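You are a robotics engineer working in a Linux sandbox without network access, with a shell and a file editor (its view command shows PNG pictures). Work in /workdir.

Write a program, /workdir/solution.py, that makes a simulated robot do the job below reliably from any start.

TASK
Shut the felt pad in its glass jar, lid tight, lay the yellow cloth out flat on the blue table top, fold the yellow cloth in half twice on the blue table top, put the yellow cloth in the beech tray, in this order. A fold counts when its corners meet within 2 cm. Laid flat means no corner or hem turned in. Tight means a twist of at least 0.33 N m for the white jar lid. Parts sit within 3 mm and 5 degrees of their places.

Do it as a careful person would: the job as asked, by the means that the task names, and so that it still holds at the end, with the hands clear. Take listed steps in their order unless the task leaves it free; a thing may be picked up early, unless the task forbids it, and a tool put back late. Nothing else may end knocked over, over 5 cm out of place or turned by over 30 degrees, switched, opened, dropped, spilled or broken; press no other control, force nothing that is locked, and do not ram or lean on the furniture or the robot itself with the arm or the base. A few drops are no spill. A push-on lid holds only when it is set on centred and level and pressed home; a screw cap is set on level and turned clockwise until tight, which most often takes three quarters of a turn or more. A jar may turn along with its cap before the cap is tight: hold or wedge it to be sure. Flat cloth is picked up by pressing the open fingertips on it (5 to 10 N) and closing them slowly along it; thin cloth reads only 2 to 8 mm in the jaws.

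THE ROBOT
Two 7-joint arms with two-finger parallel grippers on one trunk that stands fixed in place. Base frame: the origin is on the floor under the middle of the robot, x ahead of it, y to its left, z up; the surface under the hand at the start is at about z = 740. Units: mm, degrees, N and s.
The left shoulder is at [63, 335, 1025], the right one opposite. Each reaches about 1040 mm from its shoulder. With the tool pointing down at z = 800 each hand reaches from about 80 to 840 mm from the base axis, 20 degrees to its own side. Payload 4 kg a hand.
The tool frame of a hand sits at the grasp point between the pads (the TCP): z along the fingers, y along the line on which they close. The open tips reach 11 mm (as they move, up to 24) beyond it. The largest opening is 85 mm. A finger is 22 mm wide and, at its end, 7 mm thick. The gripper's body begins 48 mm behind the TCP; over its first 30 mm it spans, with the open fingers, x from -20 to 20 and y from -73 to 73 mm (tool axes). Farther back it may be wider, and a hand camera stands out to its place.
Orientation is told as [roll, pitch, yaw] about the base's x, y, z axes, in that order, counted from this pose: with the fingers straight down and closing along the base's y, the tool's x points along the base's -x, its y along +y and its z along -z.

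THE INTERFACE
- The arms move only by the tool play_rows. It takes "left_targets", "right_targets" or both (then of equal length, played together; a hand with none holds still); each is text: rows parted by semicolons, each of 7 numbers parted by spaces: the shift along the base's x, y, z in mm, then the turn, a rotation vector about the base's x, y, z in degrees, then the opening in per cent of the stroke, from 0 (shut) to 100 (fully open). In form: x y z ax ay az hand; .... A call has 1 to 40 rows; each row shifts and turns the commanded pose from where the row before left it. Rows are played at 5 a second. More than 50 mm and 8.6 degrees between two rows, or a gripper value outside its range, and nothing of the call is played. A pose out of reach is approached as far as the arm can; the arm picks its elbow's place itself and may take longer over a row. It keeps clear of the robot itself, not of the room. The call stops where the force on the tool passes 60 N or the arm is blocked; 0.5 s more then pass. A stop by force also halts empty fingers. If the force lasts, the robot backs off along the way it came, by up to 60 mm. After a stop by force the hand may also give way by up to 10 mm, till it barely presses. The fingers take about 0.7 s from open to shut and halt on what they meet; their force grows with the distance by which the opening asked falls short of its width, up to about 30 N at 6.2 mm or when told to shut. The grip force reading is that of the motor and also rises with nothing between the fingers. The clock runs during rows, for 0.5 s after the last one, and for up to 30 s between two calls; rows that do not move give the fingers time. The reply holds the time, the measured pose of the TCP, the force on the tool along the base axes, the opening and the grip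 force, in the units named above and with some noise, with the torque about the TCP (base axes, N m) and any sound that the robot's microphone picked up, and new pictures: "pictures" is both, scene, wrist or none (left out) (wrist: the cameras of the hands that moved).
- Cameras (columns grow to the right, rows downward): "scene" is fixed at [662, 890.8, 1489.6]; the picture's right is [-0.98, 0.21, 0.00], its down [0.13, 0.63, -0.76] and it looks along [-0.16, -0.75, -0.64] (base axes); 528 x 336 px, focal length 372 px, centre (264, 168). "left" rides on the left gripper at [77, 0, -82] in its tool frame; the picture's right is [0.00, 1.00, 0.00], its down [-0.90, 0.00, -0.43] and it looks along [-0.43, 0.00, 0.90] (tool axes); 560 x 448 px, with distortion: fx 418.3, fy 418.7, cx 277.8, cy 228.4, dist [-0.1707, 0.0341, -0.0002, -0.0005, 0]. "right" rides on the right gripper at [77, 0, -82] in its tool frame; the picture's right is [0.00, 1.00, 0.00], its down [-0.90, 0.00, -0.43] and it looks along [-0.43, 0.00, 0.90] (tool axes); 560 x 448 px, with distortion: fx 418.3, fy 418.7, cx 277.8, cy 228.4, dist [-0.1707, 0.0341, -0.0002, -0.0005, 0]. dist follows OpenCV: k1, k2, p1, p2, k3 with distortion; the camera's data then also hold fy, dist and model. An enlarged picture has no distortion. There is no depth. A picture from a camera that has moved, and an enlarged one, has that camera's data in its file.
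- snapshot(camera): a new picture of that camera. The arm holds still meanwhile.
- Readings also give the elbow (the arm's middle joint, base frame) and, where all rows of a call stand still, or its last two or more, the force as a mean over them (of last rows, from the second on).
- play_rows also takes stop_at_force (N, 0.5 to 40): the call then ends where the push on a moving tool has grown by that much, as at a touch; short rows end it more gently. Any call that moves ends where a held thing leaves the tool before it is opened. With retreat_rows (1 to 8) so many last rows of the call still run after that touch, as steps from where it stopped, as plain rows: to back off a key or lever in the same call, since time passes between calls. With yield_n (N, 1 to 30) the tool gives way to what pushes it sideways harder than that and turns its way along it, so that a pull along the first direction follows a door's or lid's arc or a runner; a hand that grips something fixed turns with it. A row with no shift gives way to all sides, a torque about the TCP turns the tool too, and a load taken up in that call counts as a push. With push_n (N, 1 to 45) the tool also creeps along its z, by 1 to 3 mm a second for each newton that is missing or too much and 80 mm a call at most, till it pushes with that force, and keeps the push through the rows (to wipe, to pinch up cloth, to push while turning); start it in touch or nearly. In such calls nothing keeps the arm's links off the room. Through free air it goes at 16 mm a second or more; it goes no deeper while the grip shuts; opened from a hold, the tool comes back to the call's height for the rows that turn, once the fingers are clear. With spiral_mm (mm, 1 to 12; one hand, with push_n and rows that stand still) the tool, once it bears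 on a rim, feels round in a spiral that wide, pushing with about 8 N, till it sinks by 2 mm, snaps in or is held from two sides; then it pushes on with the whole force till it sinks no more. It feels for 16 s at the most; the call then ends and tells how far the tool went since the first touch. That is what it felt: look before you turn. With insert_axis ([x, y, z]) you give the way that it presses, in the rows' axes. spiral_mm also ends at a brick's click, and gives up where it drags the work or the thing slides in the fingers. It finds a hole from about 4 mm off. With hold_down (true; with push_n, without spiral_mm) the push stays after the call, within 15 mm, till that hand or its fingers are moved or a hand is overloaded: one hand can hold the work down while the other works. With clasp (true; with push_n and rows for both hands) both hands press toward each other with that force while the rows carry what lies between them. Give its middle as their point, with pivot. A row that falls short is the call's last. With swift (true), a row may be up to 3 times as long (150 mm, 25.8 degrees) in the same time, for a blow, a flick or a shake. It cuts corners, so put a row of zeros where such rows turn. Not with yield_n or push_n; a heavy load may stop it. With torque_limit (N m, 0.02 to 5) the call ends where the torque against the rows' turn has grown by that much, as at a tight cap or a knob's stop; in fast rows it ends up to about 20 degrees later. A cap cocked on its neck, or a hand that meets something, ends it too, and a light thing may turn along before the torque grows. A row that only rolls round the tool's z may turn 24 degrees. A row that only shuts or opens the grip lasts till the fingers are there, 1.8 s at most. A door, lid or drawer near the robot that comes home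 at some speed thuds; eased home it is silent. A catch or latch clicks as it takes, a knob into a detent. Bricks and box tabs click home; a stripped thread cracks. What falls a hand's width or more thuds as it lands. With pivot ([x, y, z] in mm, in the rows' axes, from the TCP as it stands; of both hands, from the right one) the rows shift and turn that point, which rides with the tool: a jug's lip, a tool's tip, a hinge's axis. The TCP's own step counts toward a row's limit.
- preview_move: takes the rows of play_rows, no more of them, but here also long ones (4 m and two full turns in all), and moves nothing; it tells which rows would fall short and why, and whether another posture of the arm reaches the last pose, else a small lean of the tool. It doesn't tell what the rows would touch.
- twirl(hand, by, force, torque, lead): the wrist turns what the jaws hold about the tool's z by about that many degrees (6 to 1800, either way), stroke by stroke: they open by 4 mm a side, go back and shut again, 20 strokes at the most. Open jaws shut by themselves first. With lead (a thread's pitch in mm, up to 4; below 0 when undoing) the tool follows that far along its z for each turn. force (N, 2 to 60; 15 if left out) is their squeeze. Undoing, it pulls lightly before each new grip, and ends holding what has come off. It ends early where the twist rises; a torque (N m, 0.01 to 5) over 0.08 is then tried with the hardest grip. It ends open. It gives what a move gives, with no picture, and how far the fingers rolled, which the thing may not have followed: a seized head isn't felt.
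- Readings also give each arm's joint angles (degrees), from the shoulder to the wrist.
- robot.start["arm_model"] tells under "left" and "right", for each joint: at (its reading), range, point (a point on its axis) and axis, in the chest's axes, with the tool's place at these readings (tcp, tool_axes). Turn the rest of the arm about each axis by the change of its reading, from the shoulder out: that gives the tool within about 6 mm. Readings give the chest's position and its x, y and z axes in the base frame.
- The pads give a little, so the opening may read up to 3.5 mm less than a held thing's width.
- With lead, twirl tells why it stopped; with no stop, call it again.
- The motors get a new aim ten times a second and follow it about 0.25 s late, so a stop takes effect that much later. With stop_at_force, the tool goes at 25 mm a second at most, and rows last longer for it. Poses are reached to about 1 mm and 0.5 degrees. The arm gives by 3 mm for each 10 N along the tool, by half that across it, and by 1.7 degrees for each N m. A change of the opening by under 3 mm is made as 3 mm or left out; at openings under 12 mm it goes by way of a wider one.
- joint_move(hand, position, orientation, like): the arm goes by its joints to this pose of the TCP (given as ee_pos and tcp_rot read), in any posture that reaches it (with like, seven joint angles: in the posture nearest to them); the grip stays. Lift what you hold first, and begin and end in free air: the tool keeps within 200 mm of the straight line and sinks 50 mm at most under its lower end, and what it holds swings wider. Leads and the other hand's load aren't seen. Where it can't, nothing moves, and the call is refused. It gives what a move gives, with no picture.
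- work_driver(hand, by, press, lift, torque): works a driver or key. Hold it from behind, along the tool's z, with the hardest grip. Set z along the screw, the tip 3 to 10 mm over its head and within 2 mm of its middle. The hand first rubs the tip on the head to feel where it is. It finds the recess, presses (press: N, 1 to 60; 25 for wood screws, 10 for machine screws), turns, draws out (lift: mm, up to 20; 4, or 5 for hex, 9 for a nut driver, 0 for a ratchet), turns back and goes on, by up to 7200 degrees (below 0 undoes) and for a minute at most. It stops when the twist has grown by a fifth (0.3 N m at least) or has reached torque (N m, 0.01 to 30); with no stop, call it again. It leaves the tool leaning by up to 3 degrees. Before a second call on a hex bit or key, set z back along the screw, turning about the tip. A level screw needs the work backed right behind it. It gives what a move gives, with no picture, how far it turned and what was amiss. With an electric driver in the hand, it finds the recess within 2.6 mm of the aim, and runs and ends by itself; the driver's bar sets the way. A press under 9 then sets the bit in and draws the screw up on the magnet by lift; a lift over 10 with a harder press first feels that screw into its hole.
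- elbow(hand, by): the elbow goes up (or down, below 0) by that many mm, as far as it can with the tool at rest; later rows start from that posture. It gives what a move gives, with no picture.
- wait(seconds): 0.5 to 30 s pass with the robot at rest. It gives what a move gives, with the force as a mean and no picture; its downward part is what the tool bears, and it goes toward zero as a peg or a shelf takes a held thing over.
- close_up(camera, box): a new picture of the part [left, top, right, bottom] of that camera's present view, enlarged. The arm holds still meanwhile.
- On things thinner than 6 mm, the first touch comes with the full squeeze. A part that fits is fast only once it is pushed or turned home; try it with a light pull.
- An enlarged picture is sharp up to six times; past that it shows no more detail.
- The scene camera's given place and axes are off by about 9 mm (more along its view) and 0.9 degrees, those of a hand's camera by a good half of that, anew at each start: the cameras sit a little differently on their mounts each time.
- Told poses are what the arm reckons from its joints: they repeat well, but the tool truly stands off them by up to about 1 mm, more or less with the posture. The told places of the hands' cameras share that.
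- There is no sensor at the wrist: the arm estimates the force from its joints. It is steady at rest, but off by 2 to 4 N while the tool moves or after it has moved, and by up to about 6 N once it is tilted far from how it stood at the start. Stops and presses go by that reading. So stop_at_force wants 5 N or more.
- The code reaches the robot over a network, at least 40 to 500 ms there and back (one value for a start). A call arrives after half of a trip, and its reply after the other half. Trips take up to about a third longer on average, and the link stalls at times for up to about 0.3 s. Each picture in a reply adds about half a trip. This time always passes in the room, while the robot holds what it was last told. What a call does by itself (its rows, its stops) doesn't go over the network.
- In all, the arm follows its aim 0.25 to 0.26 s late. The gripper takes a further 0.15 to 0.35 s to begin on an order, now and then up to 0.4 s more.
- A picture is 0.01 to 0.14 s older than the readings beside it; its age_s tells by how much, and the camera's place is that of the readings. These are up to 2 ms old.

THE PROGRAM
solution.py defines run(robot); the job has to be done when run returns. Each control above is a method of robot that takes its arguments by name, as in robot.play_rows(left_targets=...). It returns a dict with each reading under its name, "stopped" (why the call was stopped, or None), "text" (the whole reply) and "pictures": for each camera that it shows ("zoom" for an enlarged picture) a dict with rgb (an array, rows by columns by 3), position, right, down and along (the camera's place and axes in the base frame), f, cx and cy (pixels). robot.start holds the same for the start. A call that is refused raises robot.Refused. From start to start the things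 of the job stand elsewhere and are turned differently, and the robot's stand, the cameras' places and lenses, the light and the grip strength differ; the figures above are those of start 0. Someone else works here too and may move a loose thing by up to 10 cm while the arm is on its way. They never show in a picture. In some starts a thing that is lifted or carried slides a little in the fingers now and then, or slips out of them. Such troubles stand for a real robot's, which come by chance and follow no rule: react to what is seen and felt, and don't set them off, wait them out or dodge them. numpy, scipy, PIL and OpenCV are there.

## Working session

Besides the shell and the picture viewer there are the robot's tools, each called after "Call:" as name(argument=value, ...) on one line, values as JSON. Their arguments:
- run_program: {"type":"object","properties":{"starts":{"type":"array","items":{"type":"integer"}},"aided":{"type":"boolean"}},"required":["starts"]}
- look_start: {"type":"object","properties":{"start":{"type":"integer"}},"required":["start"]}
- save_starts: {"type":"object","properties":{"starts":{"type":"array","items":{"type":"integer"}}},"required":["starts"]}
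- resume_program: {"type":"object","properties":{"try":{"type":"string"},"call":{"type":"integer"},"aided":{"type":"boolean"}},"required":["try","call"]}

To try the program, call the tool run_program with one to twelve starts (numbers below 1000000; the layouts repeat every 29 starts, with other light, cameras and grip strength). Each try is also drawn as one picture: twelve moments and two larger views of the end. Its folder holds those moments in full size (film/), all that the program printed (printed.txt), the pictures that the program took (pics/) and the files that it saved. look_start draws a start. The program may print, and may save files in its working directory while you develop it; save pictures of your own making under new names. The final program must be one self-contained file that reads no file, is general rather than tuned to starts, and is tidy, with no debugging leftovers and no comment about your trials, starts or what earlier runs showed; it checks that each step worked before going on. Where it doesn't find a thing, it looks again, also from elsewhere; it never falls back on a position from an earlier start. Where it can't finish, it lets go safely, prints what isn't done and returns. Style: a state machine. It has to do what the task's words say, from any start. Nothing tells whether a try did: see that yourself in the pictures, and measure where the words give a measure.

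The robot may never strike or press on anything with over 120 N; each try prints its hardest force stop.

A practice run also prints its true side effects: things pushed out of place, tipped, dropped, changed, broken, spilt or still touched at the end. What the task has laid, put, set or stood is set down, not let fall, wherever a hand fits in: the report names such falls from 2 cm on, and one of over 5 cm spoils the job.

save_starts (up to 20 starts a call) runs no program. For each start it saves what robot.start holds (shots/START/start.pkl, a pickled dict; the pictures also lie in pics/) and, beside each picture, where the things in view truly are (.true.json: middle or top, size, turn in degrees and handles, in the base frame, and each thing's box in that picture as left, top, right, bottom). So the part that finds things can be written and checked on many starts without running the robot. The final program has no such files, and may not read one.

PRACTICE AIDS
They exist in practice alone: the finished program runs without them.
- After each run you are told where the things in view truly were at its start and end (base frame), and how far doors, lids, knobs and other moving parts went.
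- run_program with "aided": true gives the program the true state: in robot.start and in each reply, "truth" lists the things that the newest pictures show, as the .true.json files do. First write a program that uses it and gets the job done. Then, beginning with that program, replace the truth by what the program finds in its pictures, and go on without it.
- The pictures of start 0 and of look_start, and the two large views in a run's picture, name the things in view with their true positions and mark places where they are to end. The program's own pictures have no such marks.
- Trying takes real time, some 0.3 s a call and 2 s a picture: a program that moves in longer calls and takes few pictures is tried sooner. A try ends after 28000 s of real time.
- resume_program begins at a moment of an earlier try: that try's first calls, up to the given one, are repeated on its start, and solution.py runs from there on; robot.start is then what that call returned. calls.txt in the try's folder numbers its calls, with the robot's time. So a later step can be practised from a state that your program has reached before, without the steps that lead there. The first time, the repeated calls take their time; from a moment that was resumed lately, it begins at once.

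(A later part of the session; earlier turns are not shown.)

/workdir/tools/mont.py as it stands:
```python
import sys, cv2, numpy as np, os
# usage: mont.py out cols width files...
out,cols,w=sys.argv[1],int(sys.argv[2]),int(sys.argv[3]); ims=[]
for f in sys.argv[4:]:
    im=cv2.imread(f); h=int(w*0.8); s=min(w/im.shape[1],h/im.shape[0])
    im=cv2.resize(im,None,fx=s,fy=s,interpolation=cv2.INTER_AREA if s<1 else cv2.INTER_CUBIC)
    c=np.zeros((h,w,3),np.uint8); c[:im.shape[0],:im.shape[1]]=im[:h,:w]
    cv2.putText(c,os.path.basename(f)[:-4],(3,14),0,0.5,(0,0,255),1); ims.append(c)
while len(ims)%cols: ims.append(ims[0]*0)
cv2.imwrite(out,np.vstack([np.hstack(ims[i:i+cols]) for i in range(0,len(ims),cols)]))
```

View /workdir/out/m.png

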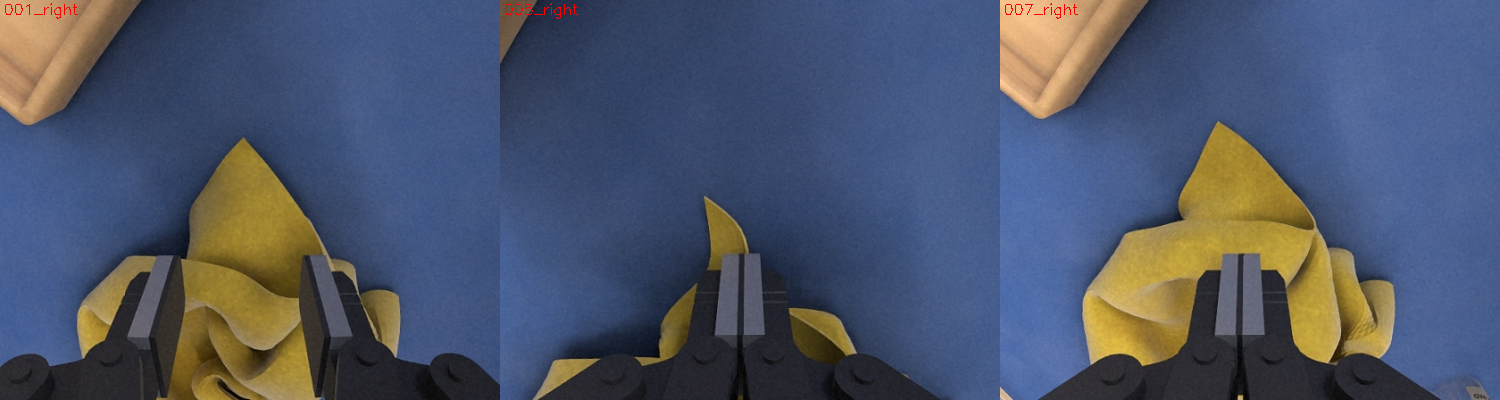

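```bash
cd /workdir; cat > lib1.py <<'E'
import time, json, os, sys
import numpy as np, cv2
from scipy.spatial.transform import Rotation as Rot
R0=np.diag([-1.,1,-1])
SH={'left':np.array([63.,335,1025]),'right':np.array([63.,-335,1025])}
def rot(rpy): return Rot.from_euler('xyz',rpy,degrees=True).as_matrix()@R0
def wrap(a): return (a+180)%360-180
def unit(v): v=np.array(v,float); return v/np.linalg.norm(v)
def ang(v): return np.degrees(np.arctan2(v[1],v[0]))
def dirn(a): return np.array([np.cos(np.radians(a)),np.sin(np.radians(a))])
def orient(yaw,lean):
    return Rot.from_rotvec([lean[1],-lean[0],0],degrees=True).as_matrix()@rot([0,0,yaw])
def split(R):
    z=R[:,2]; t=np.degrees(np.arccos(np.clip(-z[2],-1,1))); n=np.hypot(z[0],z[1])
    lean=t*z[:2]/n if n>1e-9 else np.zeros(2)
    Q=Rot.from_rotvec([lean[1],-lean[0],0],degrees=True).as_matrix().T@R@R0
    return ang(Q[:2,0]),lean
def az(h,p): return ang(np.array(p[:2])-SH[h][:2])
def reach_ok(h,p,lean,far=715):
    z=orient(0,lean)[:,2]; w=np.array(p)-309.5*z-SH[h]; d=np.linalg.norm(w)
    if d>far or d<270: return False
    a=(420.8**2-314.3**2+d*d)/(2*d); up=unit(np.array([0,0,1.])-w*w[2]/d/d)
    e=w/d*a+up*np.sqrt(420.8**2-a*a)
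    return np.degrees(np.arccos(unit(w-e)@z))<108
def need_lean(h,p):
    u=dirn(az(h,p))
    for t in range(0,90,2):
        if reach_ok(h,p,u*t): return u*t
    return u*70
class Bot:
    def __init__(s,robot):
        s.r=robot; s.last=robot.start; s.t0=time.time(); s.n=0
        s.grip={h:(100 if s.last[h+'_finger_gap']>80 else 0) for h in('left','right')}
    def pos(s,h): return np.array(s.last[h+'_ee_pos'],float)
    def R(s,h): return rot(s.last[h+'_tcp_rot'])
    def gap(s,h): return s.last[h+'_finger_gap']
    def call(s,name,tag='',hands=('left','right'),**k):
        t=time.time(); r=getattr(s.r,name)(**k); s.n+=1
        if 'left_ee_pos' in r: s.last=r
        o=f"[{s.n}] {name} {tag} real {time.time()-t:.1f}s clock {r.get('clock')} stopped={r.get('stopped')}"
        if 'left_ee_pos' in r:
            for h in hands: o+=f"\n     {h[0]} {r[h+'_ee_pos']} {r[h+'_tcp_rot']} F{r[h+'_contact_force']} M{r[h+'_moment']} gap {r[h+'_finger_gap']} g {r[h+'_grasp_force']} q {[round(x) for x in r[h+'_joint angles']]}"
        extra=[l for l in r['text'].split('\n') if not l.startswith(('left_','right_','clock','chest','taken','stopped in')) and 'joints allow' not in l]
        if extra: o+='\n     | '+' | '.join(extra)[:600]
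        print(o,flush=True)
        return r
    def rows(s,h,way,step,turn):
        p,g=s.pos(h),s.grip[h]; out=[]; R=s.R(h); yaw,lean=split(R)
        j7=s.last[h+'_joint angles'][6]
        spin=j7+wrap(yaw-az(h,p)-180-j7); yaw=spin+180+az(h,p)
        for w in way:
            q=np.array(w['p'],float) if 'p' in w else p+np.array(w.get('d',(0,0,0)),float)
            y2=yaw+w.get('dyaw',0)
            if 'yaw' in w:
                y2=180+az(h,q)+wrap(w['yaw']-180-az(h,q))
                if w.get('sym'): y2=180+az(h,q)+(w['yaw']-az(h,q)+90)%180-90
            l2=w.get('lean',lean)
            if isinstance(l2,str): l2=need_lean(h,q)
            l2=np.array(l2,float); g2=w.get('g',g)
            n=w.get('n') or max(1,int(np.ceil(max(np.linalg.norm(q-p)/w.get('step',step),np.hypot(y2-yaw,np.linalg.norm(l2-lean))*1.1/turn))))
            for i in range(1,n+1):
                Q=orient(yaw+(y2-yaw)*i/n,lean+(l2-lean)*i/n)
                out.append([*((q-p)/n),*Rot.from_matrix(Q@R.T).as_rotvec(degrees=True),g+(g2-g)*i/n if w.get('ramp') else g2]); R=Q
            p,yaw,lean,g=q,y2,l2,g2
        s.grip[h]=g
        return out
    def go(s,tag='',left=None,right=None,step=45,turn=8,pictures='none',**k):
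        rr={h:s.rows(h,w if isinstance(w,list) else [w],step,turn) for h,w in(('left',left),('right',right)) if w is not None}
        n=max(map(len,rr.values()))
        for h in rr: rr[h]+=[[0]*6+[rr[h][-1][6]]]*(n-len(rr[h]))
        for i in range(0,n,40):
            a={h+'_targets':'; '.join(' '.join(f'{v:.3f}' for v in r) for r in rr[h][i:i+40]) for h in rr}
            r=s.call('play_rows',tag+f' ({n} rows)',tuple(rr),pictures=pictures if i+40>=n else 'none',**a,**k)
            if r['stopped']: break
        return r
    def m(s,h,tag,way,**k): return s.go(tag,**{h:way},**k)
    def pinch(s,h,xy,yaw,opening=60,push=7,n=10,lean=(0,0),sym=True,top=850):
        s.m(h,'above',dict(p=[*xy,top],yaw=yaw,sym=sym,g=opening/0.85,lean=lean))
        s.m(h,'near',dict(p=[*xy,775]))
        s.m(h,'touch',dict(p=[*xy,742],step=4),stop_at_force=6)
        return s.m(h,'close',[dict(n=2),dict(g=0,n=n,ramp=True),dict(n=2)],push_n=push,pictures='wrist')
def thing(r,name):
    t=r.get('truth') or []
    for x in t:
        if x['name']==name: return x
def cloth(r):
    c=thing(r,'yellow cloth')
    if c: print('   CLOTH',c['own_corners'],c['lies_open'],c['top_z'])
    return c
E
cat > exp.py <<'E'
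def run(robot):
    b=Bot(robot)
    c=cloth(robot.start)
    p=np.array(c['own_corners'][1]); ctr=np.array(c['centre'])
    d=unit((ctr-p)[:2]); g=p[:2]+d*42
    b.go('park',left=dict(p=[350,550,1100],yaw=90))
    b.pinch('right',g,ang(d),opening=50)
    r=b.m('right','lift',[dict(d=[0,0,100],step=20)],pictures='both'); cloth(r)
    r=b.m('right','lift',[dict(p=[560,0,1280],lean='auto',step=30),dict(n=5)],pictures='both'); cloth(r)
    r=b.call('close_up',camera='scene',box=[130,0,330,200])
    r=b.m('right','go',[dict(p=[560,-120,1220],lean='auto',step=30),dict(n=5)],pictures='scene'); cloth(r)
    r=b.m('right','lay',[dict(p=[560,-80,1100],lean='auto',step=25),dict(p=[560,100,900],lean='auto',step=25)],pictures='scene'); cloth(r)
    r=b.m('right','lay',[dict(p=[570,200,790],lean='auto',step=25)],pictures='scene'); cloth(r)
    r=b.m('right','open',[dict(g=60,n=4),dict(p=[560,0,1100],lean='auto')],pictures='both'); cloth(r)
E
cat lib1.py exp.py > solution.py
```

```text
(no output)
```

Call:
run_program(starts=[0], aided=true)

```text
start 0: the program ran to its end; ended at 42 s after 12 calls; force stops 0; side effects: none; picture: runs/004_start0/film.png
truly, at the start (base frame, mm): glass jar middle [453.0, 191.0, 770.0], turned -68.0 degrees; felt pad middle [549.0, 279.0, 752.0], turned -8.0 degrees; white jar lid middle [563.0, 424.0, 747.0], turned -176.0 degrees; yellow cloth middle [593.0, 35.0, 763.0], its own corners [[574.0, 23.0, 741.0], [547.0, -93.0, 741.0], [671.0, 83.0, 741.0], [580.0, 193.0, 741.0]], 27% lying open; cloth tray top [573.0, -310.0, 746.0], turned -62.0 degrees; beech tray middle [573.0, -310.0, 757.0], turned -62.0 degrees
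truly, at the end (base frame, mm): glass jar middle [453.0, 191.0, 770.0], turned -68.0 degrees; felt pad middle [549.0, 279.0, 752.0], turned -8.0 degrees; white jar lid middle [563.0, 424.0, 747.0], turned -176.0 degrees; yellow cloth middle [579.0, 108.0, 751.0], its own corners [[519.0, -18.0, 743.0], [549.0, 165.0, 771.0], [589.0, 34.0, 744.0], [582.0, -16.0, 741.0]], 29% lying open; blue table top top [600.0, 10.0, 740.0], turned 90.0 degrees; cloth tray top [573.0, -310.0, 746.0], turned -62.0 degrees; slotted holder middle [315.0, 782.0, 750.0], turned -90.0 degrees
touch (9 rows) real 5.6s clock 10.6 stopped=stopped in row 6 (right hand): the force on the tool changed by as much as was asked; the commanded pose now lies on the row's line, as far along as the tool got
     r [561.8, -53.4, 766.1] [-0.2, -0.1, -109.6] F[-0.9, -1.9, 2.4] M[0.17, -0.05, -0.04] gap 50.6 g 0.7 q [24, 53, -9, 78, 9, 50, 35]
[5] play_rows close (14 rows) real 29.9s clock 19.7 stopped=None
     r [562.1, -53.2, 767.4] [0.4, 0.3, -109.9] F[0.9, -0.8, 7.0] M[0.19, 0.1, -0.04] gap 3.8 g 6.8 q [24, 53, -9, 78, 9, 49, 35]
[6] play_rows lift (5 rows) real 7.2s clock 21.6 stopped=None
     r [560.6, -53.3, 864.3] [0.1, 0.1, -109.9] F[-1.1, -3.1, 0.0] M[0.48, -0.05, 0.03] gap 3.2 g 3.6 q [24, 45, -10, 74, 8, 62, 36]
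   CLOTH [[563.0, 19.0, 741.0], [544.0, -92.0, 830.0], [671.0, 70.0, 741.0], [584.0, 194.0, 741.0]] 0.23 876.0
[7] play_rows lift (19 rows) real 18.9s clock 26.6 stopped=None
     r [560.5, -0.1, 1279.7] [15.9, 20.3, -107.0] F[0.4, -2.0, 0.1] M[0.14, 0.07, -0.02] gap 3.2 g 3.7 q [29, 28, -12, 31, 8, 96, 34]
   CLOTH [[604.0, -31.0, 997.0], [559.0, -29.0, 1235.0], [596.0, 26.0, 1078.0], [581.0, 70.0, 901.0]] 0.13 1290.0
[8] close_up  real 2.3s clock None stopped=None
     | 1.68 times; it has an f, cx and cy of its own
[9] play_rows go (10 rows) real 9.3s clock 30.2 stopped=None
     r [559.9, -120.7, 1220.7] [7.4, 7.2, -109.2] F[-1.5, -1.9, -1.0] M[0.25, -0.1, -0.03] gap 3.2 g 3.7 q [18, 29, -12, 37, 6, 104, 45]
   CLOTH [[586.0, -177.0, 937.0], [550.0, -157.0, 1182.0], [582.0, -114.0, 1009.0], [584.0, -66.0, 833.0]] 0.13 1226.0
[10] play_rows lay (17 rows) real 17.5s clock 34.8 stopped=None
     r [560.0, 100.7, 899.8] [0.2, -0.1, -109.8] F[0.4, -0.5, 1.4] M[0.0, -0.03, -0.1] gap 3.2 g 3.7 q [38, 57, -10, 43, 9, 81, 26]
   CLOTH [[534.0, -44.0, 749.0], [545.0, 62.0, 866.0], [565.0, 32.0, 744.0], [581.0, -17.0, 741.0]] 0.23 903.0
[11] play_rows lay (6 rows) real 9.2s clock 37.0 stopped=None
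     r [570.5, 200.5, 790.7] [2.2, 5.3, -109.9] F[0.7, -0.4, -0.3] M[0.15, 0.08, -0.04] gap 3.2 g 3.9 q [44, 71, -9, 30, 9, 73, 21]
   CLOTH [[519.0, -18.0, 743.0], [556.0, 169.0, 768.0], [590.0, 34.0, 744.0], [582.0, -15.0, 741.0]] 0.29 796.0
[12] play_rows open (13 rows) real 12.1s clock 41.6 stopped=None
     r [559.2, -0.8, 1099.9] [0.1, 0.4, -109.7] F[-0.3, -0.7, 1.9] M[-0.02, -0.06, -0.05] gap 50.9 g 0.0 q [30, 44, -11, 30, 8, 105, 34]
   CLOTH [[519.0, -18.0, 743.0], [549.0, 165.0, 771.0], [589.0, 34.0, 744.0], [582.0, -16.0, 741.0]] 0.29 791.0
```

```bash
cd /workdir; ls runs/004_start0/pics/*.png; python3 tools/mont.py out/m.png 4 450 $(ls runs/004_start0/pics/*.png | grep -v /000)
```

```text
runs/004_start0/pics/000_left.png
runs/004_start0/pics/000_right.png
runs/004_start0/pics/000_scene.png
runs/004_start0/pics/006_right.png
runs/004_start0/pics/008_right.png
runs/004_start0/pics/008_scene.png
runs/004_start0/pics/009_right.png
runs/004_start0/pics/009_scene.png
runs/004_start0/pics/010_zoom.png
runs/004_start0/pics/011_scene.png
runs/004_start0/pics/012_scene.png
runs/004_start0/pics/013_scene.png
runs/004_start0/pics/014_right.png
runs/004_start0/pics/014_scene.png
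```

View /workdir/out/m.png

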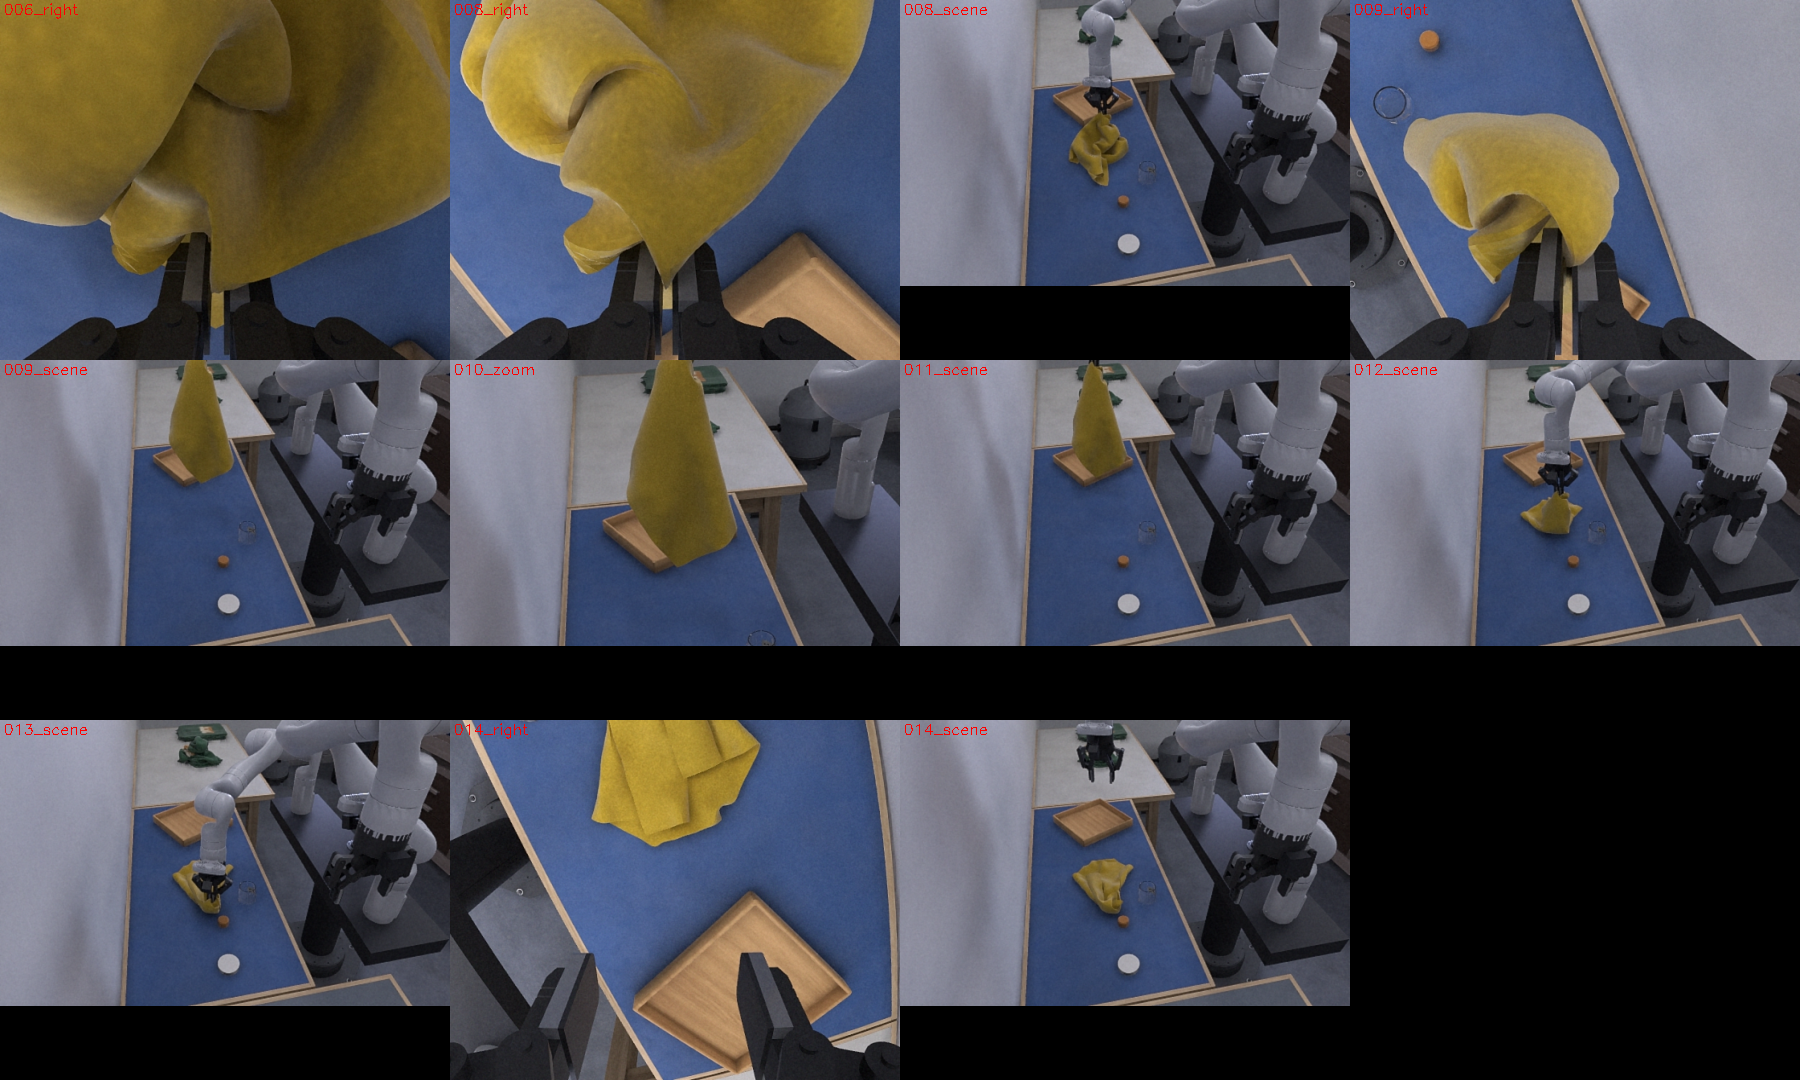

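```bash
cd /workdir; cat > tools/col.py <<'E'
import pickle, json, numpy as np, cv2
def proj(c,P):
    d=np.array(P,float)-c['position']; x,y,z=d@c['right'],d@c['down'],d@c['along']
    x/=z;y/=z
    if 'dist' in c:
        k=c['dist']; r=x*x+y*y; s=1+k[0]*r+k[1]*r*r; x*=s;y*=s
    return c['cx']+c['f']*x,c['cy']+c.get('fy',c['f'])*y,z
for s in range(0,40):
    d=pickle.load(open(f'shots/{s}/start.pkl','rb'))
    for cam in('scene','left','right'):
        c=d['pictures'][cam]; T={x['name']:x for x in json.load(open(f'shots/{s}/pics/000_{cam}.true.json'))['things']}
        im=cv2.GaussianBlur(c['rgb'],(0,0),1); hsv=cv2.cvtColor(im,cv2.COLOR_RGB2HSV)
        o=f'{s:2d} {cam:5s} f{c["f"]:.0f} '
        m=(hsv[...,0]>95)&(hsv[...,0]<125)&(hsv[...,1]>110); o+=f"blue {np.median(hsv[m],0) if m.any() else ''} "
        for n in('yellow cloth','felt pad','white jar lid','beech tray'):
            if n in T and 'box' in T[n]:
                b=T[n]['box']; u,v=(b[0]+b[2])//2,(b[1]+b[3])//2
                if 0<=u<im.shape[1] and 0<=v<im.shape[0]: o+=f"{n.split()[-1]} {hsv[v,u]} "
        if s%2==0: print(o)
E
python3 tools/col.py; python3 tools/mont.py out/m.png 6 330 shots/{1,2,3,4,5,6,7,8,9,10,11,13,15,16,19,22,24,25}/pics/000_left.png
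```

```text
 0 scene f372 blue [111. 130. 109.] cloth [ 22 160 142] pad [ 14 141 128] lid [132   7 172] tray [ 14 111 142] 
 0 left  f418 blue [110. 132.  99.] cloth [ 22 192  69] pad [ 14 155 122] lid [140   5 152] 
 0 right f418 blue [110. 128. 105.] cloth [ 18 183  39] tray [ 15 117 155] 
 2 scene f341 blue [110. 116. 138.] cloth [ 19 167 119] pad [ 13 152 111] lid [ 13  16 228] tray [ 15 117 205] 
 2 left  f418 blue [110. 122. 163.] cloth [ 21 166  83] pad [ 15 155 194] lid [  0   5 241] 
 2 right f418 blue [110. 126. 179.] cloth [ 23 145 237] tray [ 16  95 156] 
 4 scene f311 blue [109. 114. 132.] cloth [ 21 178 119] pad [ 14 143 164] lid [ 20  23 229] tray [ 16 127 193] 
 4 left  f418 blue [109.  121.5 184. ] 
 4 right f418 blue [109. 113. 146.] cloth [ 21 161 176] pad [ 14 161 207] tray [ 15 132 214] 
 6 scene f388 blue [109. 122. 105.] cloth [ 22 191  88] pad [ 15 150 134] lid [ 26  10 176] tray [ 17 119 158] 
 6 left  f418 blue [110. 117. 139.] cloth [110  22  35] pad [ 15 163 180] lid [ 18  20 228] 
 6 right f418 blue [109. 126. 114.] cloth [111  25  72] tray [ 17 117 161] 
 8 scene f401 blue [110. 121. 102.] cloth [ 22 180 152] pad [ 14 148 102] lid [ 16  16 176] 
 8 left  f418 blue [110. 113. 136.] cloth [ 20 167 139] pad [ 14 161 195] lid [ 14  33 242] 
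 8 right f418 blue [109. 125. 116.] cloth [ 20 135  91] pad [ 15 144 151] 
10 scene f298 blue [109. 117. 113.] cloth [ 22 178 109] pad [ 14 141 112] lid [ 22  15 187] 
10 left  f418 blue [109. 126. 145.] cloth [ 21 174  88] pad [ 16 143 187] lid [ 54   6 221] 
10 right f418 blue [109. 123. 182.] 
12 scene f462 blue [109. 119. 110.] cloth [ 21 145 132] pad [ 14 146 141] lid [ 23  17 185] 
12 left  f418 blue [109. 126. 132.] cloth [ 23 150 170] pad [ 15 144 163] lid [ 35   8 203] 
12 right f418 blue [109. 129. 141.] cloth [ 24 175 186] pad [ 5 30 51] 
14 scene f355 blue [108. 117. 101.] cloth [ 21 160  91] pad [ 15 162 137] lid [ 30  14 176] tray [ 17 123 157] 
14 left  f418 blue [109. 114. 125.] cloth [ 21 155 197] pad [ 14 168 182] lid [ 16  32 221] 
14 right f418 blue [109. 115. 132.] cloth [ 23 188 172] tray [ 17 127 195] 
16 scene f404 blue [110. 127. 162.] cloth [ 21 142 126] pad [ 14 130 135] lid [  0   0 255] 
16 left  f418 blue [110. 122. 149.] cloth [ 22 147 199] lid [ 10   7 222] 
16 right f418 blue [109. 128. 193.] cloth [110 130 143] 
18 scene f454 blue [109. 127.  98.] cloth [ 22 185  99] pad [ 14 148  86] lid [ 23   6 158] tray [ 15 128 140] 
18 left  f418 blue [110. 127. 144.] cloth [ 24 183 169] pad [ 15 148 179] lid [ 45   2 223] 
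18 right f418 blue [110. 123. 117.] cloth [ 22 158 161] tray [ 15 127 159] 
20 scene f350 blue [109. 113. 117.] cloth [ 21 183 139] pad [ 14 148 172] lid [ 17  26 206] tray [ 16 131 173] 
20 left  f418 blue [108. 130. 166.] cloth [ 26 177 148] pad [ 18 149 199] lid [ 84  15 255] 
20 right f418 blue [109. 115. 138.] cloth [ 23 184 194] pad [ 16 158 197] tray [ 16 123 193] 
22 scene f415 blue [110. 133. 119.] cloth [ 22 158 110] pad [ 14 142 124] lid [110   4 188] tray [ 17 109 164] 
22 left  f418 blue  
22 right f418 blue [110. 121. 122.] cloth [ 21 165 139] pad [ 14 148 162] lid [ 14  14 203] tray [ 16 118 182] 
24 scene f437 blue [109. 135. 100.] cloth [ 23 167  75] pad [ 15 133  88] lid [ 81  11 157] 
24 left  f418 blue [110. 129. 135.] cloth [ 22 169 124] pad [ 15 154 167] 
24 right f418 blue [109. 131. 137.] cloth [20 99 75] 
26 scene f380 blue [110. 123. 125.] cloth [ 22 185 121] pad [ 14 155 164] lid [ 24   7 189] tray [ 16 121 175] 
26 left  f418 blue [110. 130. 135.] cloth [ 22 139 154] pad [ 15 145 165] lid [110   4 200] 
26 right f418 blue [109. 131. 134.] cloth [108  43  30] tray [ 17 113 174] 
28 scene f462 blue [109. 129. 114.] cloth [ 24 152 164] pad [ 15 157  86] lid [ 48   7 195] tray [ 17 114 165] 
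28 left  f418 blue [109. 122. 159.] cloth [120  11  48] pad [ 15 144 196] lid [ 23   9 252] 
28 right f418 blue [109. 121. 119.] cloth [140  28  27] tray [ 16 122 171] 
30 scene f367 blue [109. 128. 132.] cloth [ 24 165 133] pad [ 16 152 161] lid [ 55   7 212] tray [ 18 111 175] 
30 left  f418 blue [109. 129. 159.] cloth [ 22 179 124] pad [ 16 149 190] lid [ 90   2 235] 
30 right f418 blue [109. 122. 141.] cloth [ 22 186 136] lid [ 26   9 217] tray [ 17 116 207] 
32 scene f316 blue [109. 125. 135.] cloth [ 23 137 186] pad [ 15 138 102] lid [ 90   3 232] 
32 left  f418 blue [109. 127. 192.] cloth [ 24 170 232] pad [ 16 137 224] lid [ 90   1 255] 
32 right f418 blue [109. 125. 189.] cloth [ 26 163 254] 
34 scene f284 blue [108. 116. 120.] cloth [ 23 133 171] pad [ 14 130 120] lid [ 30  14 214] tray [ 18 121 173] 
34 left  f418 blue [109. 121. 126.] cloth [ 22 163 116] pad [ 15 162 161] lid [ 26  10 201] 
34 right f418 blue [109. 115. 129.] cloth [ 22 180 173] tray [ 17 127 190] 
36 scene f340 blue [109. 118. 102.] cloth [ 22 140  73] pad [ 15 171  73] lid [ 22  18 156] tray [ 16 134 137] 
36 left  f418 blue [109. 113. 107.] cloth [ 20 194 126] lid [ 16  33 194] 
36 right f418 blue [108. 117.  96.] cloth [ 21 209  56] tray [ 16 133 144] 
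38 scene f358 blue [111. 121. 116.] cloth [ 21 195 115] pad [ 14 159 127] lid [  4  10 184] 
38 left  f418 blue [109. 133. 148.] cloth [ 24 172 178] pad [ 16 152 151] lid [ 94   8 225] 
38 right f418 blue [109. 138. 167.] cloth [ 24 125 129] pad [ 21 134 189] 
```

View /workdir/out/m.png

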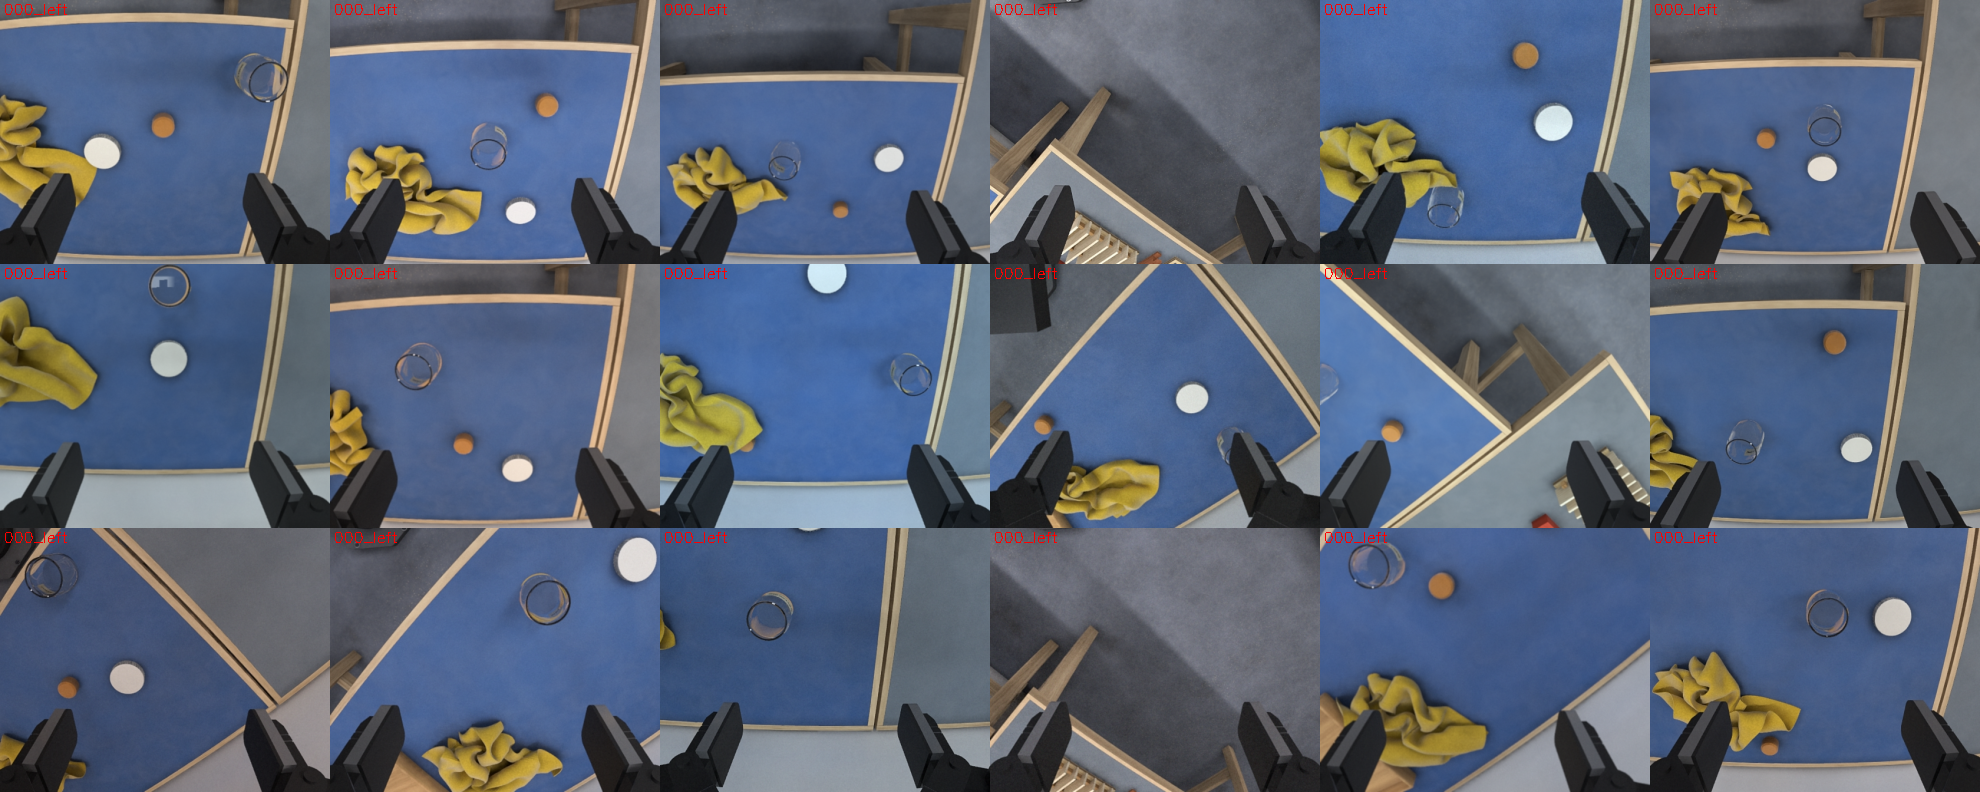

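```bash
cd /workdir; cat > exp.py <<'E'
def run(robot):
    b=Bot(robot)
    c=cloth(robot.start)
    p=np.array(c['own_corners'][1]); ctr=np.array(c['centre'])
    d=unit((ctr-p)[:2]); g=p[:2]+d*30
    b.go('park',left=dict(p=[330,550,1100],yaw=90))
    b.pinch('right',g,ang(d)+90,opening=40,n=6)
    x=ctr[0]-30; y=ctr[1]
    r=b.m('right','lift',[dict(d=[0,0,100],step=30),dict(p=[x,y+150,1200],lean='auto',yaw=-90,step=40),dict(n=3)],pictures='scene'); cloth(r)
    r=b.m('right','lay',[dict(p=[x,y+150,1140],lean='auto',step=25),dict(p=[x,y-100,920],lean='auto',step=35),dict(p=[x,y-220,810],lean='auto',step=35)],pictures='scene'); cloth(r)
    r=b.m('right','open',[dict(g=100,n=4),dict(d=[0,0,100]),dict(p=[x-60,y,1020],yaw=180,lean='auto')],pictures='both'); cloth(r)
    r=b.m('right','view',[dict(p=[x-60,y-100,1020],yaw=180,lean='auto')],pictures='wrist'); cloth(r)
    b.call('close_up',camera='right',box=[0,40,280,264])
E
cat lib1.py exp.py > solution.py
```

```text
(no output)
```

Call:
run_program(starts=[0,1,2,6,7,14,19,20,21,25,26,27], aided=true)

```text
start 0: the program ran to its end; ended at 36 s after 10 calls; force stops 0; side effects: none; picture: runs/005_start0/film.png
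truly, at the start (base frame, mm): glass jar middle [453.0, 191.0, 770.0], turned -68.0 degrees; felt pad middle [549.0, 279.0, 752.0], turned -8.0 degrees; white jar lid middle [563.0, 424.0, 747.0], turned -176.0 degrees; yellow cloth middle [593.0, 35.0, 763.0], its own corners [[574.0, 23.0, 741.0], [547.0, -93.0, 741.0], [671.0, 83.0, 741.0], [580.0, 193.0, 741.0]], 27% lying open; cloth tray top [573.0, -310.0, 746.0], turned -62.0 degrees; beech tray middle [573.0, -310.0, 757.0], turned -62.0 degrees
truly, at the end (base frame, mm): glass jar middle [453.0, 191.0, 770.0], turned -68.0 degrees; felt pad middle [549.0, 279.0, 752.0], turned -8.0 degrees; white jar lid middle [563.0, 424.0, 747.0], turned -176.0 degrees; yellow cloth middle [575.0, 30.0, 762.0], its own corners [[555.0, 6.0, 741.0], [492.0, -87.0, 767.0], [656.0, 38.0, 741.0], [583.0, 194.0, 741.0]], 29% lying open; blue table top top [600.0, 10.0, 740.0], turned 90.0 degrees; cloth tray top [573.0, -310.0, 746.0], turned -62.0 degrees; beech tray middle [573.0, -310.0, 757.0], turned -62.0 degrees; slotted holder middle [315.0, 782.0, 750.0], turned -90.0 degrees
1099.8] [-0.2, 0.0, 89.9] F[1.4, 2.4, 0.8] M[-0.4, 0.02, 0.07] gap 85.1 g 0.1 q [19, 45, 119, 93, -41, 107, -175]
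[2] play_rows above (28 rows) real 5.0s clock 9.9 stopped=None
     r [558.4, -63.8, 848.7] [0.0, -0.1, 160.2] F[-0.7, -2.1, 0.2] M[0.26, -0.15, -0.09] gap 40.3 g 0.0 q [34, 45, 10, 77, -9, 59, -41]
[3] play_rows near (2 rows) real 2.9s clock 11.1 stopped=None
     r [557.9, -64.8, 776.0] [0.0, -0.1, 160.2] F[-3.3, -0.3, -0.6] M[0.01, -0.42, 0.03] gap 40.3 g 0.1 q [33, 51, 10, 80, -10, 50, -40]
[4] play_rows touch (9 rows) real 5.6s clock 12.8 stopped=stopped in row 4 (right hand): the force on the tool changed by as much as was asked; the commanded pose now lies on the row's line, as far along as the tool got
     r [557.9, -64.7, 767.6] [-0.1, -0.1, 160.2] F[-1.2, -1.1, 1.0] M[0.12, -0.15, -0.12] gap 40.3 g 0.0 q [33, 52, 9, 80, -10, 49, -40]
[5] play_rows close (10 rows) real 22.3s clock 18.4 stopped=None
     r [558.5, -62.9, 767.8] [-0.6, 0.2, 160.1] F[0.3, -0.2, 5.9] M[0.39, -0.18, 0.02] gap 0.6 g 30.0 q [33, 51, 9, 81, -10, 48, -40]
[6] play_rows lift (23 rows) real 14.9s clock 21.6 stopped=stopped in row 12 (right hand): the held thing left the tool; the commanded pose is now the measured one
     r [559.3, 44.4, 1009.9] [-3.9, 13.6, -152.1] F[-0.9, -3.5, -0.7] M[0.46, -0.02, 0.12] gap 0.0 g 24.4 q [35, 35, -2, 66, -1, 65, -8]
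   CLOTH [[555.0, 6.0, 741.0], [492.0, -87.0, 766.0], [656.0, 38.0, 741.0], [583.0, 194.0, 741.0]] 0.29 804.0
[7] play_rows lay (23 rows) real 8.0s clock 27.2 stopped=None
     r [563.2, -184.5, 810.7] [-0.3, 0.0, -151.5] F[0.4, 0.3, 0.3] M[-0.09, 0.01, -0.17] gap 0.0 g 24.6 q [14, 44, -2, 88, 2, 48, 11]
   CLOTH [[555.0, 6.0, 741.0], [492.0, -87.0, 767.0], [656.0, 38.0, 741.0], [583.0, 194.0, 741.0]] 0.29 804.0
[8] play_rows open (13 rows) real 5.8s clock 32.6 stopped=None
     r [503.7, 33.3, 1019.0] [0.3, 0.1, 180.0] F[-0.2, -0.9, 0.0] M[0.26, -0.03, 0.02] gap 85.1 g 0.1 q [41, 38, 4, 57, -2, 85, -38]
   CLOTH [[555.0, 6.0, 741.0], [492.0, -87.0, 767.0], [656.0, 38.0, 741.0], [583.0, 194.0, 741.0]] 0.29 804.0
[9] play_rows view (3 rows) real 3.2s clock 35.1 stopped=None
     r [502.6, -62.8, 1020.1] [0.2, -0.3, 180.0] F[0.0, -0.3, -0.4] M[0.03, 0.12, -0.02] gap 85.1 g 0.1 q [33, 30, 4, 71, -2, 79, -30]
   CLOTH [[555.0, 6.0, 741.0], [492.0, -87.0, 767.0], [656.0, 38.0, 741.0], [583.0, 194.0, 741.0]] 0.29 804.0
[10] close_up  real 1.1s clock None stopped=None
     | 1.77 times; it has an f, cx and cy of its own

start 1: the program ran to its end; ended at 35 s after 10 calls; force stops 0; side effects: none; picture: runs/005_start1/film.png
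truly, at the start (base frame, mm): glass jar middle [484.0, 370.0, 770.0], turned 10.0 degrees; felt pad middle [564.0, 238.0, 752.0], turned -35.0 degrees; white jar lid middle [613.0, 140.0, 747.0], turned 20.0 degrees; yellow cloth middle [601.0, -11.0, 762.0], its own corners [[583.0, 0.0, 741.0], [535.0, -122.0, 741.0], [710.0, -72.0, 741.0], [640.0, 126.0, 741.0]], 26% lying open; blue table top top [650.0, -90.0, 740.0], turned 90.0 degrees; cloth tray top [565.0, -375.0, 746.0], turned -89.0 degrees; beech tray middle [565.0, -375.0, 757.0], turned -89.0 degrees
truly, at the end (base frame, mm): glass jar middle [484.0, 370.0, 770.0], turned 10.0 degrees; felt pad middle [564.0, 238.0, 752.0], turned -35.0 degrees; white jar lid middle [600.0, 138.0, 747.0], turned 5.0 degrees; yellow cloth middle [590.0, -48.0, 754.0], its own corners [[508.0, -24.0, 741.0], [554.0, -225.0, 764.0], [651.0, -30.0, 741.0], [679.0, 85.0, 741.0]], 37% lying open; blue table top top [650.0, -90.0, 740.0], turned 90.0 degrees; cloth tray top [565.0, -375.0, 746.0], turned -89.0 degrees; beech tray middle [565.0, -375.0, 757.0], turned -89.0 degrees; short maple divider middle [365.0, 592.0, 769.0], turned -90.0 degrees
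q [-37, 68, -122, 94, 62, 117, 175]
     | left hand out of reach, approached as far as the arm can: row 10 (row 10: joint 6, 7 at its end (1 is at the shoulder); short by 7.0 mm and 5.0 degrees)
[2] play_rows above (29 rows) real 6.4s clock 9.3 stopped=None
     r [550.8, -96.2, 850.5] [0.2, 0.0, 149.0] F[-1.3, -0.5, 0.9] M[-0.19, -0.34, 0.18] gap 39.5 g 0.0 q [34, 43, 14, 82, -11, 57, -48]
[3] play_rows near (2 rows) real 2.7s clock 10.5 stopped=None
     r [550.6, -96.0, 775.2] [0.2, 0.0, 149.1] F[-1.1, -0.2, 0.7] M[-0.05, -0.31, 0.03] gap 39.5 g 0.1 q [33, 49, 13, 85, -13, 47, -46]
[4] play_rows touch (9 rows) real 6.4s clock 12.4 stopped=stopped in row 6 (right hand): the force on the tool changed by as much as was asked; the commanded pose now lies on the row's line, as far along as the tool got
     r [550.8, -96.5, 764.0] [0.1, 0.1, 149.1] F[-0.7, 0.6, 2.9] M[-0.22, -0.23, 0.1] gap 39.5 g 0.0 q [32, 50, 12, 86, -13, 46, -46]
[5] play_rows close (10 rows) real 12.4s clock 16.0 stopped=None
     r [551.5, -95.2, 765.5] [-0.5, 0.3, 149.2] F[-0.9, 1.3, 6.3] M[-0.14, -0.27, 0.01] gap 2.3 g 31.7 q [32, 50, 12, 86, -13, 45, -46]
[6] play_rows lift (25 rows) real 21.8s clock 21.9 stopped=None
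     r [569.4, 138.0, 1195.5] [21.6, 18.4, -86.8] F[-1.7, 0.3, 1.0] M[-0.27, -0.39, 0.04] gap 2.3 g 32.2 q [39, 37, -12, 34, 10, 82, 44]
   CLOTH [[531.0, 114.0, 902.0], [588.0, 147.0, 1165.0], [650.0, 99.0, 852.0], [681.0, 122.0, 741.0]] 0.16 1189.0
[7] play_rows lay (18 rows) real 17.2s clock 26.6 stopped=None
     r [571.4, -232.0, 810.2] [0.1, 0.0, -90.1] F[-2.1, 1.1, -0.3] M[-0.24, -0.34, 0.06] gap 2.3 g 32.3 q [4, 44, -11, 89, 10, 48, 71]
   CLOTH [[508.0, -24.0, 741.0], [577.0, -233.0, 775.0], [651.0, -30.0, 741.0], [679.0, 85.0, 741.0]] 0.36 799.0
[8] play_rows open (20 rows) real 7.8s clock 32.5 stopped=None
     r [511.7, -10.4, 1020.2] [-0.1, 0.3, 179.7] F[-0.9, 0.2, -0.4] M[-0.1, -0.26, -0.09] gap 85.1 g 0.0 q [39, 35, 7, 63, -4, 82, -33]
   CLOTH [[508.0, -24.0, 741.0], [554.0, -225.0, 764.0], [651.0, -30.0, 741.0], [679.0, 85.0, 741.0]] 0.37 780.0
[9] play_rows view (3 rows) real 1.6s clock 34.0 stopped=None
     r [510.9, -111.3, 1019.6] [-0.2, -0.4, -179.9] F[1.2, 2.1, -0.8] M[-0.35, 0.14, 0.12] gap 85.1 g 0.0 q [30, 28, 7, 75, -4, 78, -22]
   CLOTH [[508.0, -24.0, 741.0], [554.0, -225.0, 764.0], [651.0, -30.0, 741.0], [679.0, 85.0, 741.0]] 0.37 780.0
[10] close_up  real 0.8s clock None stopped=None
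     | 1.77 times; it has an f, cx and cy of its own

start 2: the program ran to its end; ended at 35 s after 10 calls; force stops 0; side effects: none; picture: runs/005_start2/film.png
truly, at the start (base frame, mm): glass jar middle [612.0, 187.0, 770.0], turned -160.0 degrees; felt pad middle [550.0, 278.0, 752.0], turned -2.0 degrees; white jar lid middle [770.0, 248.0, 747.0], turned 6.0 degrees; yellow cloth middle [717.0, 25.0, 761.0], its own corners [[686.0, 22.0, 741.0], [735.0, -98.0, 766.0], [781.0, -11.0, 741.0], [741.0, 164.0, 741.0]], 25% lying open; blue table top top [700.0, -90.0, 740.0], turned 90.0 degrees; cloth tray top [753.0, -402.0, 746.0], turned -69.0 degrees; beech tray middle [753.0, -402.0, 757.0], turned -69.0 degrees
truly, at the end (base frame, mm): glass jar middle [612.0, 187.0, 770.0], turned -160.0 degrees; felt pad middle [550.0, 278.0, 752.0], turned -2.0 degrees; white jar lid middle [770.0, 248.0, 747.0], turned 6.0 degrees; yellow cloth middle [690.0, -88.0, 753.0], its own corners [[705.0, 30.0, 741.0], [721.0, -230.0, 760.0], [703.0, -54.0, 764.0], [745.0, 116.0, 745.0]], 32% lying open; blue table top top [700.0, -90.0, 740.0], turned 90.0 degrees; cloth tray top [753.0, -402.0, 746.0], turned -69.0 degrees; short maple divider middle [415.0, 592.0, 769.0], turned -90.0 degrees; beech tray middle [753.0, -402.0, 757.0], turned -69.0 degrees; short maple divider middle [415.0, 622.0, 769.0], turned -90.0 degrees
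 q [-32, 65, -120, 89, 62, 118, 176]
     | left hand out of reach, approached as far as the arm can: row 10 (row 10: joint 6, 7 at its end (1 is at the shoulder); short by 8.0 mm and 5.0 degrees)
[2] play_rows above (24 rows) real 4.2s clock 8.1 stopped=None
     r [729.3, -67.7, 849.6] [0.0, -0.1, -171.4] F[-2.1, -0.5, 1.4] M[0.0, -0.24, -0.01] gap 39.9 g 0.1 q [20, 75, -12, 10, 12, 95, -14]
[3] play_rows near (2 rows) real 2.2s clock 9.1 stopped=None
     r [731.4, -68.3, 775.3] [0.0, 0.0, -171.8] F[-1.9, -0.8, -0.1] M[0.16, -0.22, 0.09] gap 39.9 g 0.1 q [19, 77, -12, 20, 12, 83, -15]
[4] play_rows touch (9 rows) real 5.6s clock 10.8 stopped=stopped in row 6 (right hand): the force on the tool changed by as much as was asked; the commanded pose now lies on the row's line, as far along as the tool got
     r [731.7, -68.1, 763.7] [-0.1, 0.0, -171.8] F[-3.3, -0.8, 0.4] M[0.04, -0.36, 0.15] gap 40.2 g 0.2 q [19, 78, -12, 21, 12, 82, -15]
[5] play_rows close (10 rows) real 26.5s clock 19.8 stopped=None
     r [732.9, -66.5, 765.2] [-0.3, 0.4, -171.8] F[-3.1, 0.8, 7.0] M[0.02, -0.42, -0.07] gap 5.6 g 5.8 q [19, 77, -12, 22, 12, 81, -15]
[6] play_rows lift (20 rows) real 17.2s clock 24.4 stopped=None
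     r [685.3, 173.8, 1193.6] [36.9, 25.8, -81.6] F[0.2, -1.8, 0.4] M[0.37, 0.02, 0.22] gap 3.1 g 28.2 q [33, 44, -23, 32, 21, 62, 44]
   CLOTH [[735.0, 162.0, 863.0], [698.0, 189.0, 1180.0], [643.0, 271.0, 1035.0], [679.0, 215.0, 813.0]] 0.12 1193.0
[7] play_rows lay (18 rows) real 15.5s clock 28.6 stopped=None
     r [686.7, -195.1, 809.8] [0.2, 0.2, -89.9] F[-1.9, 0.8, 1.0] M[-0.11, -0.28, 0.01] gap 3.1 g 28.0 q [3, 60, -23, 57, 21, 67, 66]
   CLOTH [[705.0, 30.0, 741.0], [688.0, -189.0, 786.0], [706.0, -49.0, 768.0], [745.0, 116.0, 745.0]] 0.3 822.0
[8] play_rows open (20 rows) real 9.4s clock 34.0 stopped=None
     r [627.1, 23.9, 1020.6] [-3.3, 5.0, 179.6] F[-2.2, -1.5, -0.1] M[0.22, -0.32, 0.0] gap 85.0 g 0.2 q [30, 51, -6, 33, 5, 90, -34]
   CLOTH [[705.0, 30.0, 741.0], [721.0, -230.0, 760.0], [703.0, -54.0, 764.0], [745.0, 116.0, 745.0]] 0.32 795.0
[9] play_rows view (3 rows) real 1.6s clock 35.3 stopped=None
     r [627.3, -73.8, 1020.2] [-0.4, 0.2, 180.0] F[-3.2, 0.6, 0.6] M[-0.08, -0.41, -0.03] gap 85.0 g 0.1 q [22, 47, -6, 40, 4, 93, -26]
   CLOTH [[705.0, 30.0, 741.0], [721.0, -230.0, 760.0], [703.0, -54.0, 764.0], [745.0, 116.0, 745.0]] 0.32 795.0
[10] close_up  real 0.6s clock None stopped=None
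     | 1.77 times; it has an f, cx and cy of its own

start 6: the program ran to its end; ended at 36 s after 10 calls; force stops 0; side effects: none; picture: runs/005_start6/film.png
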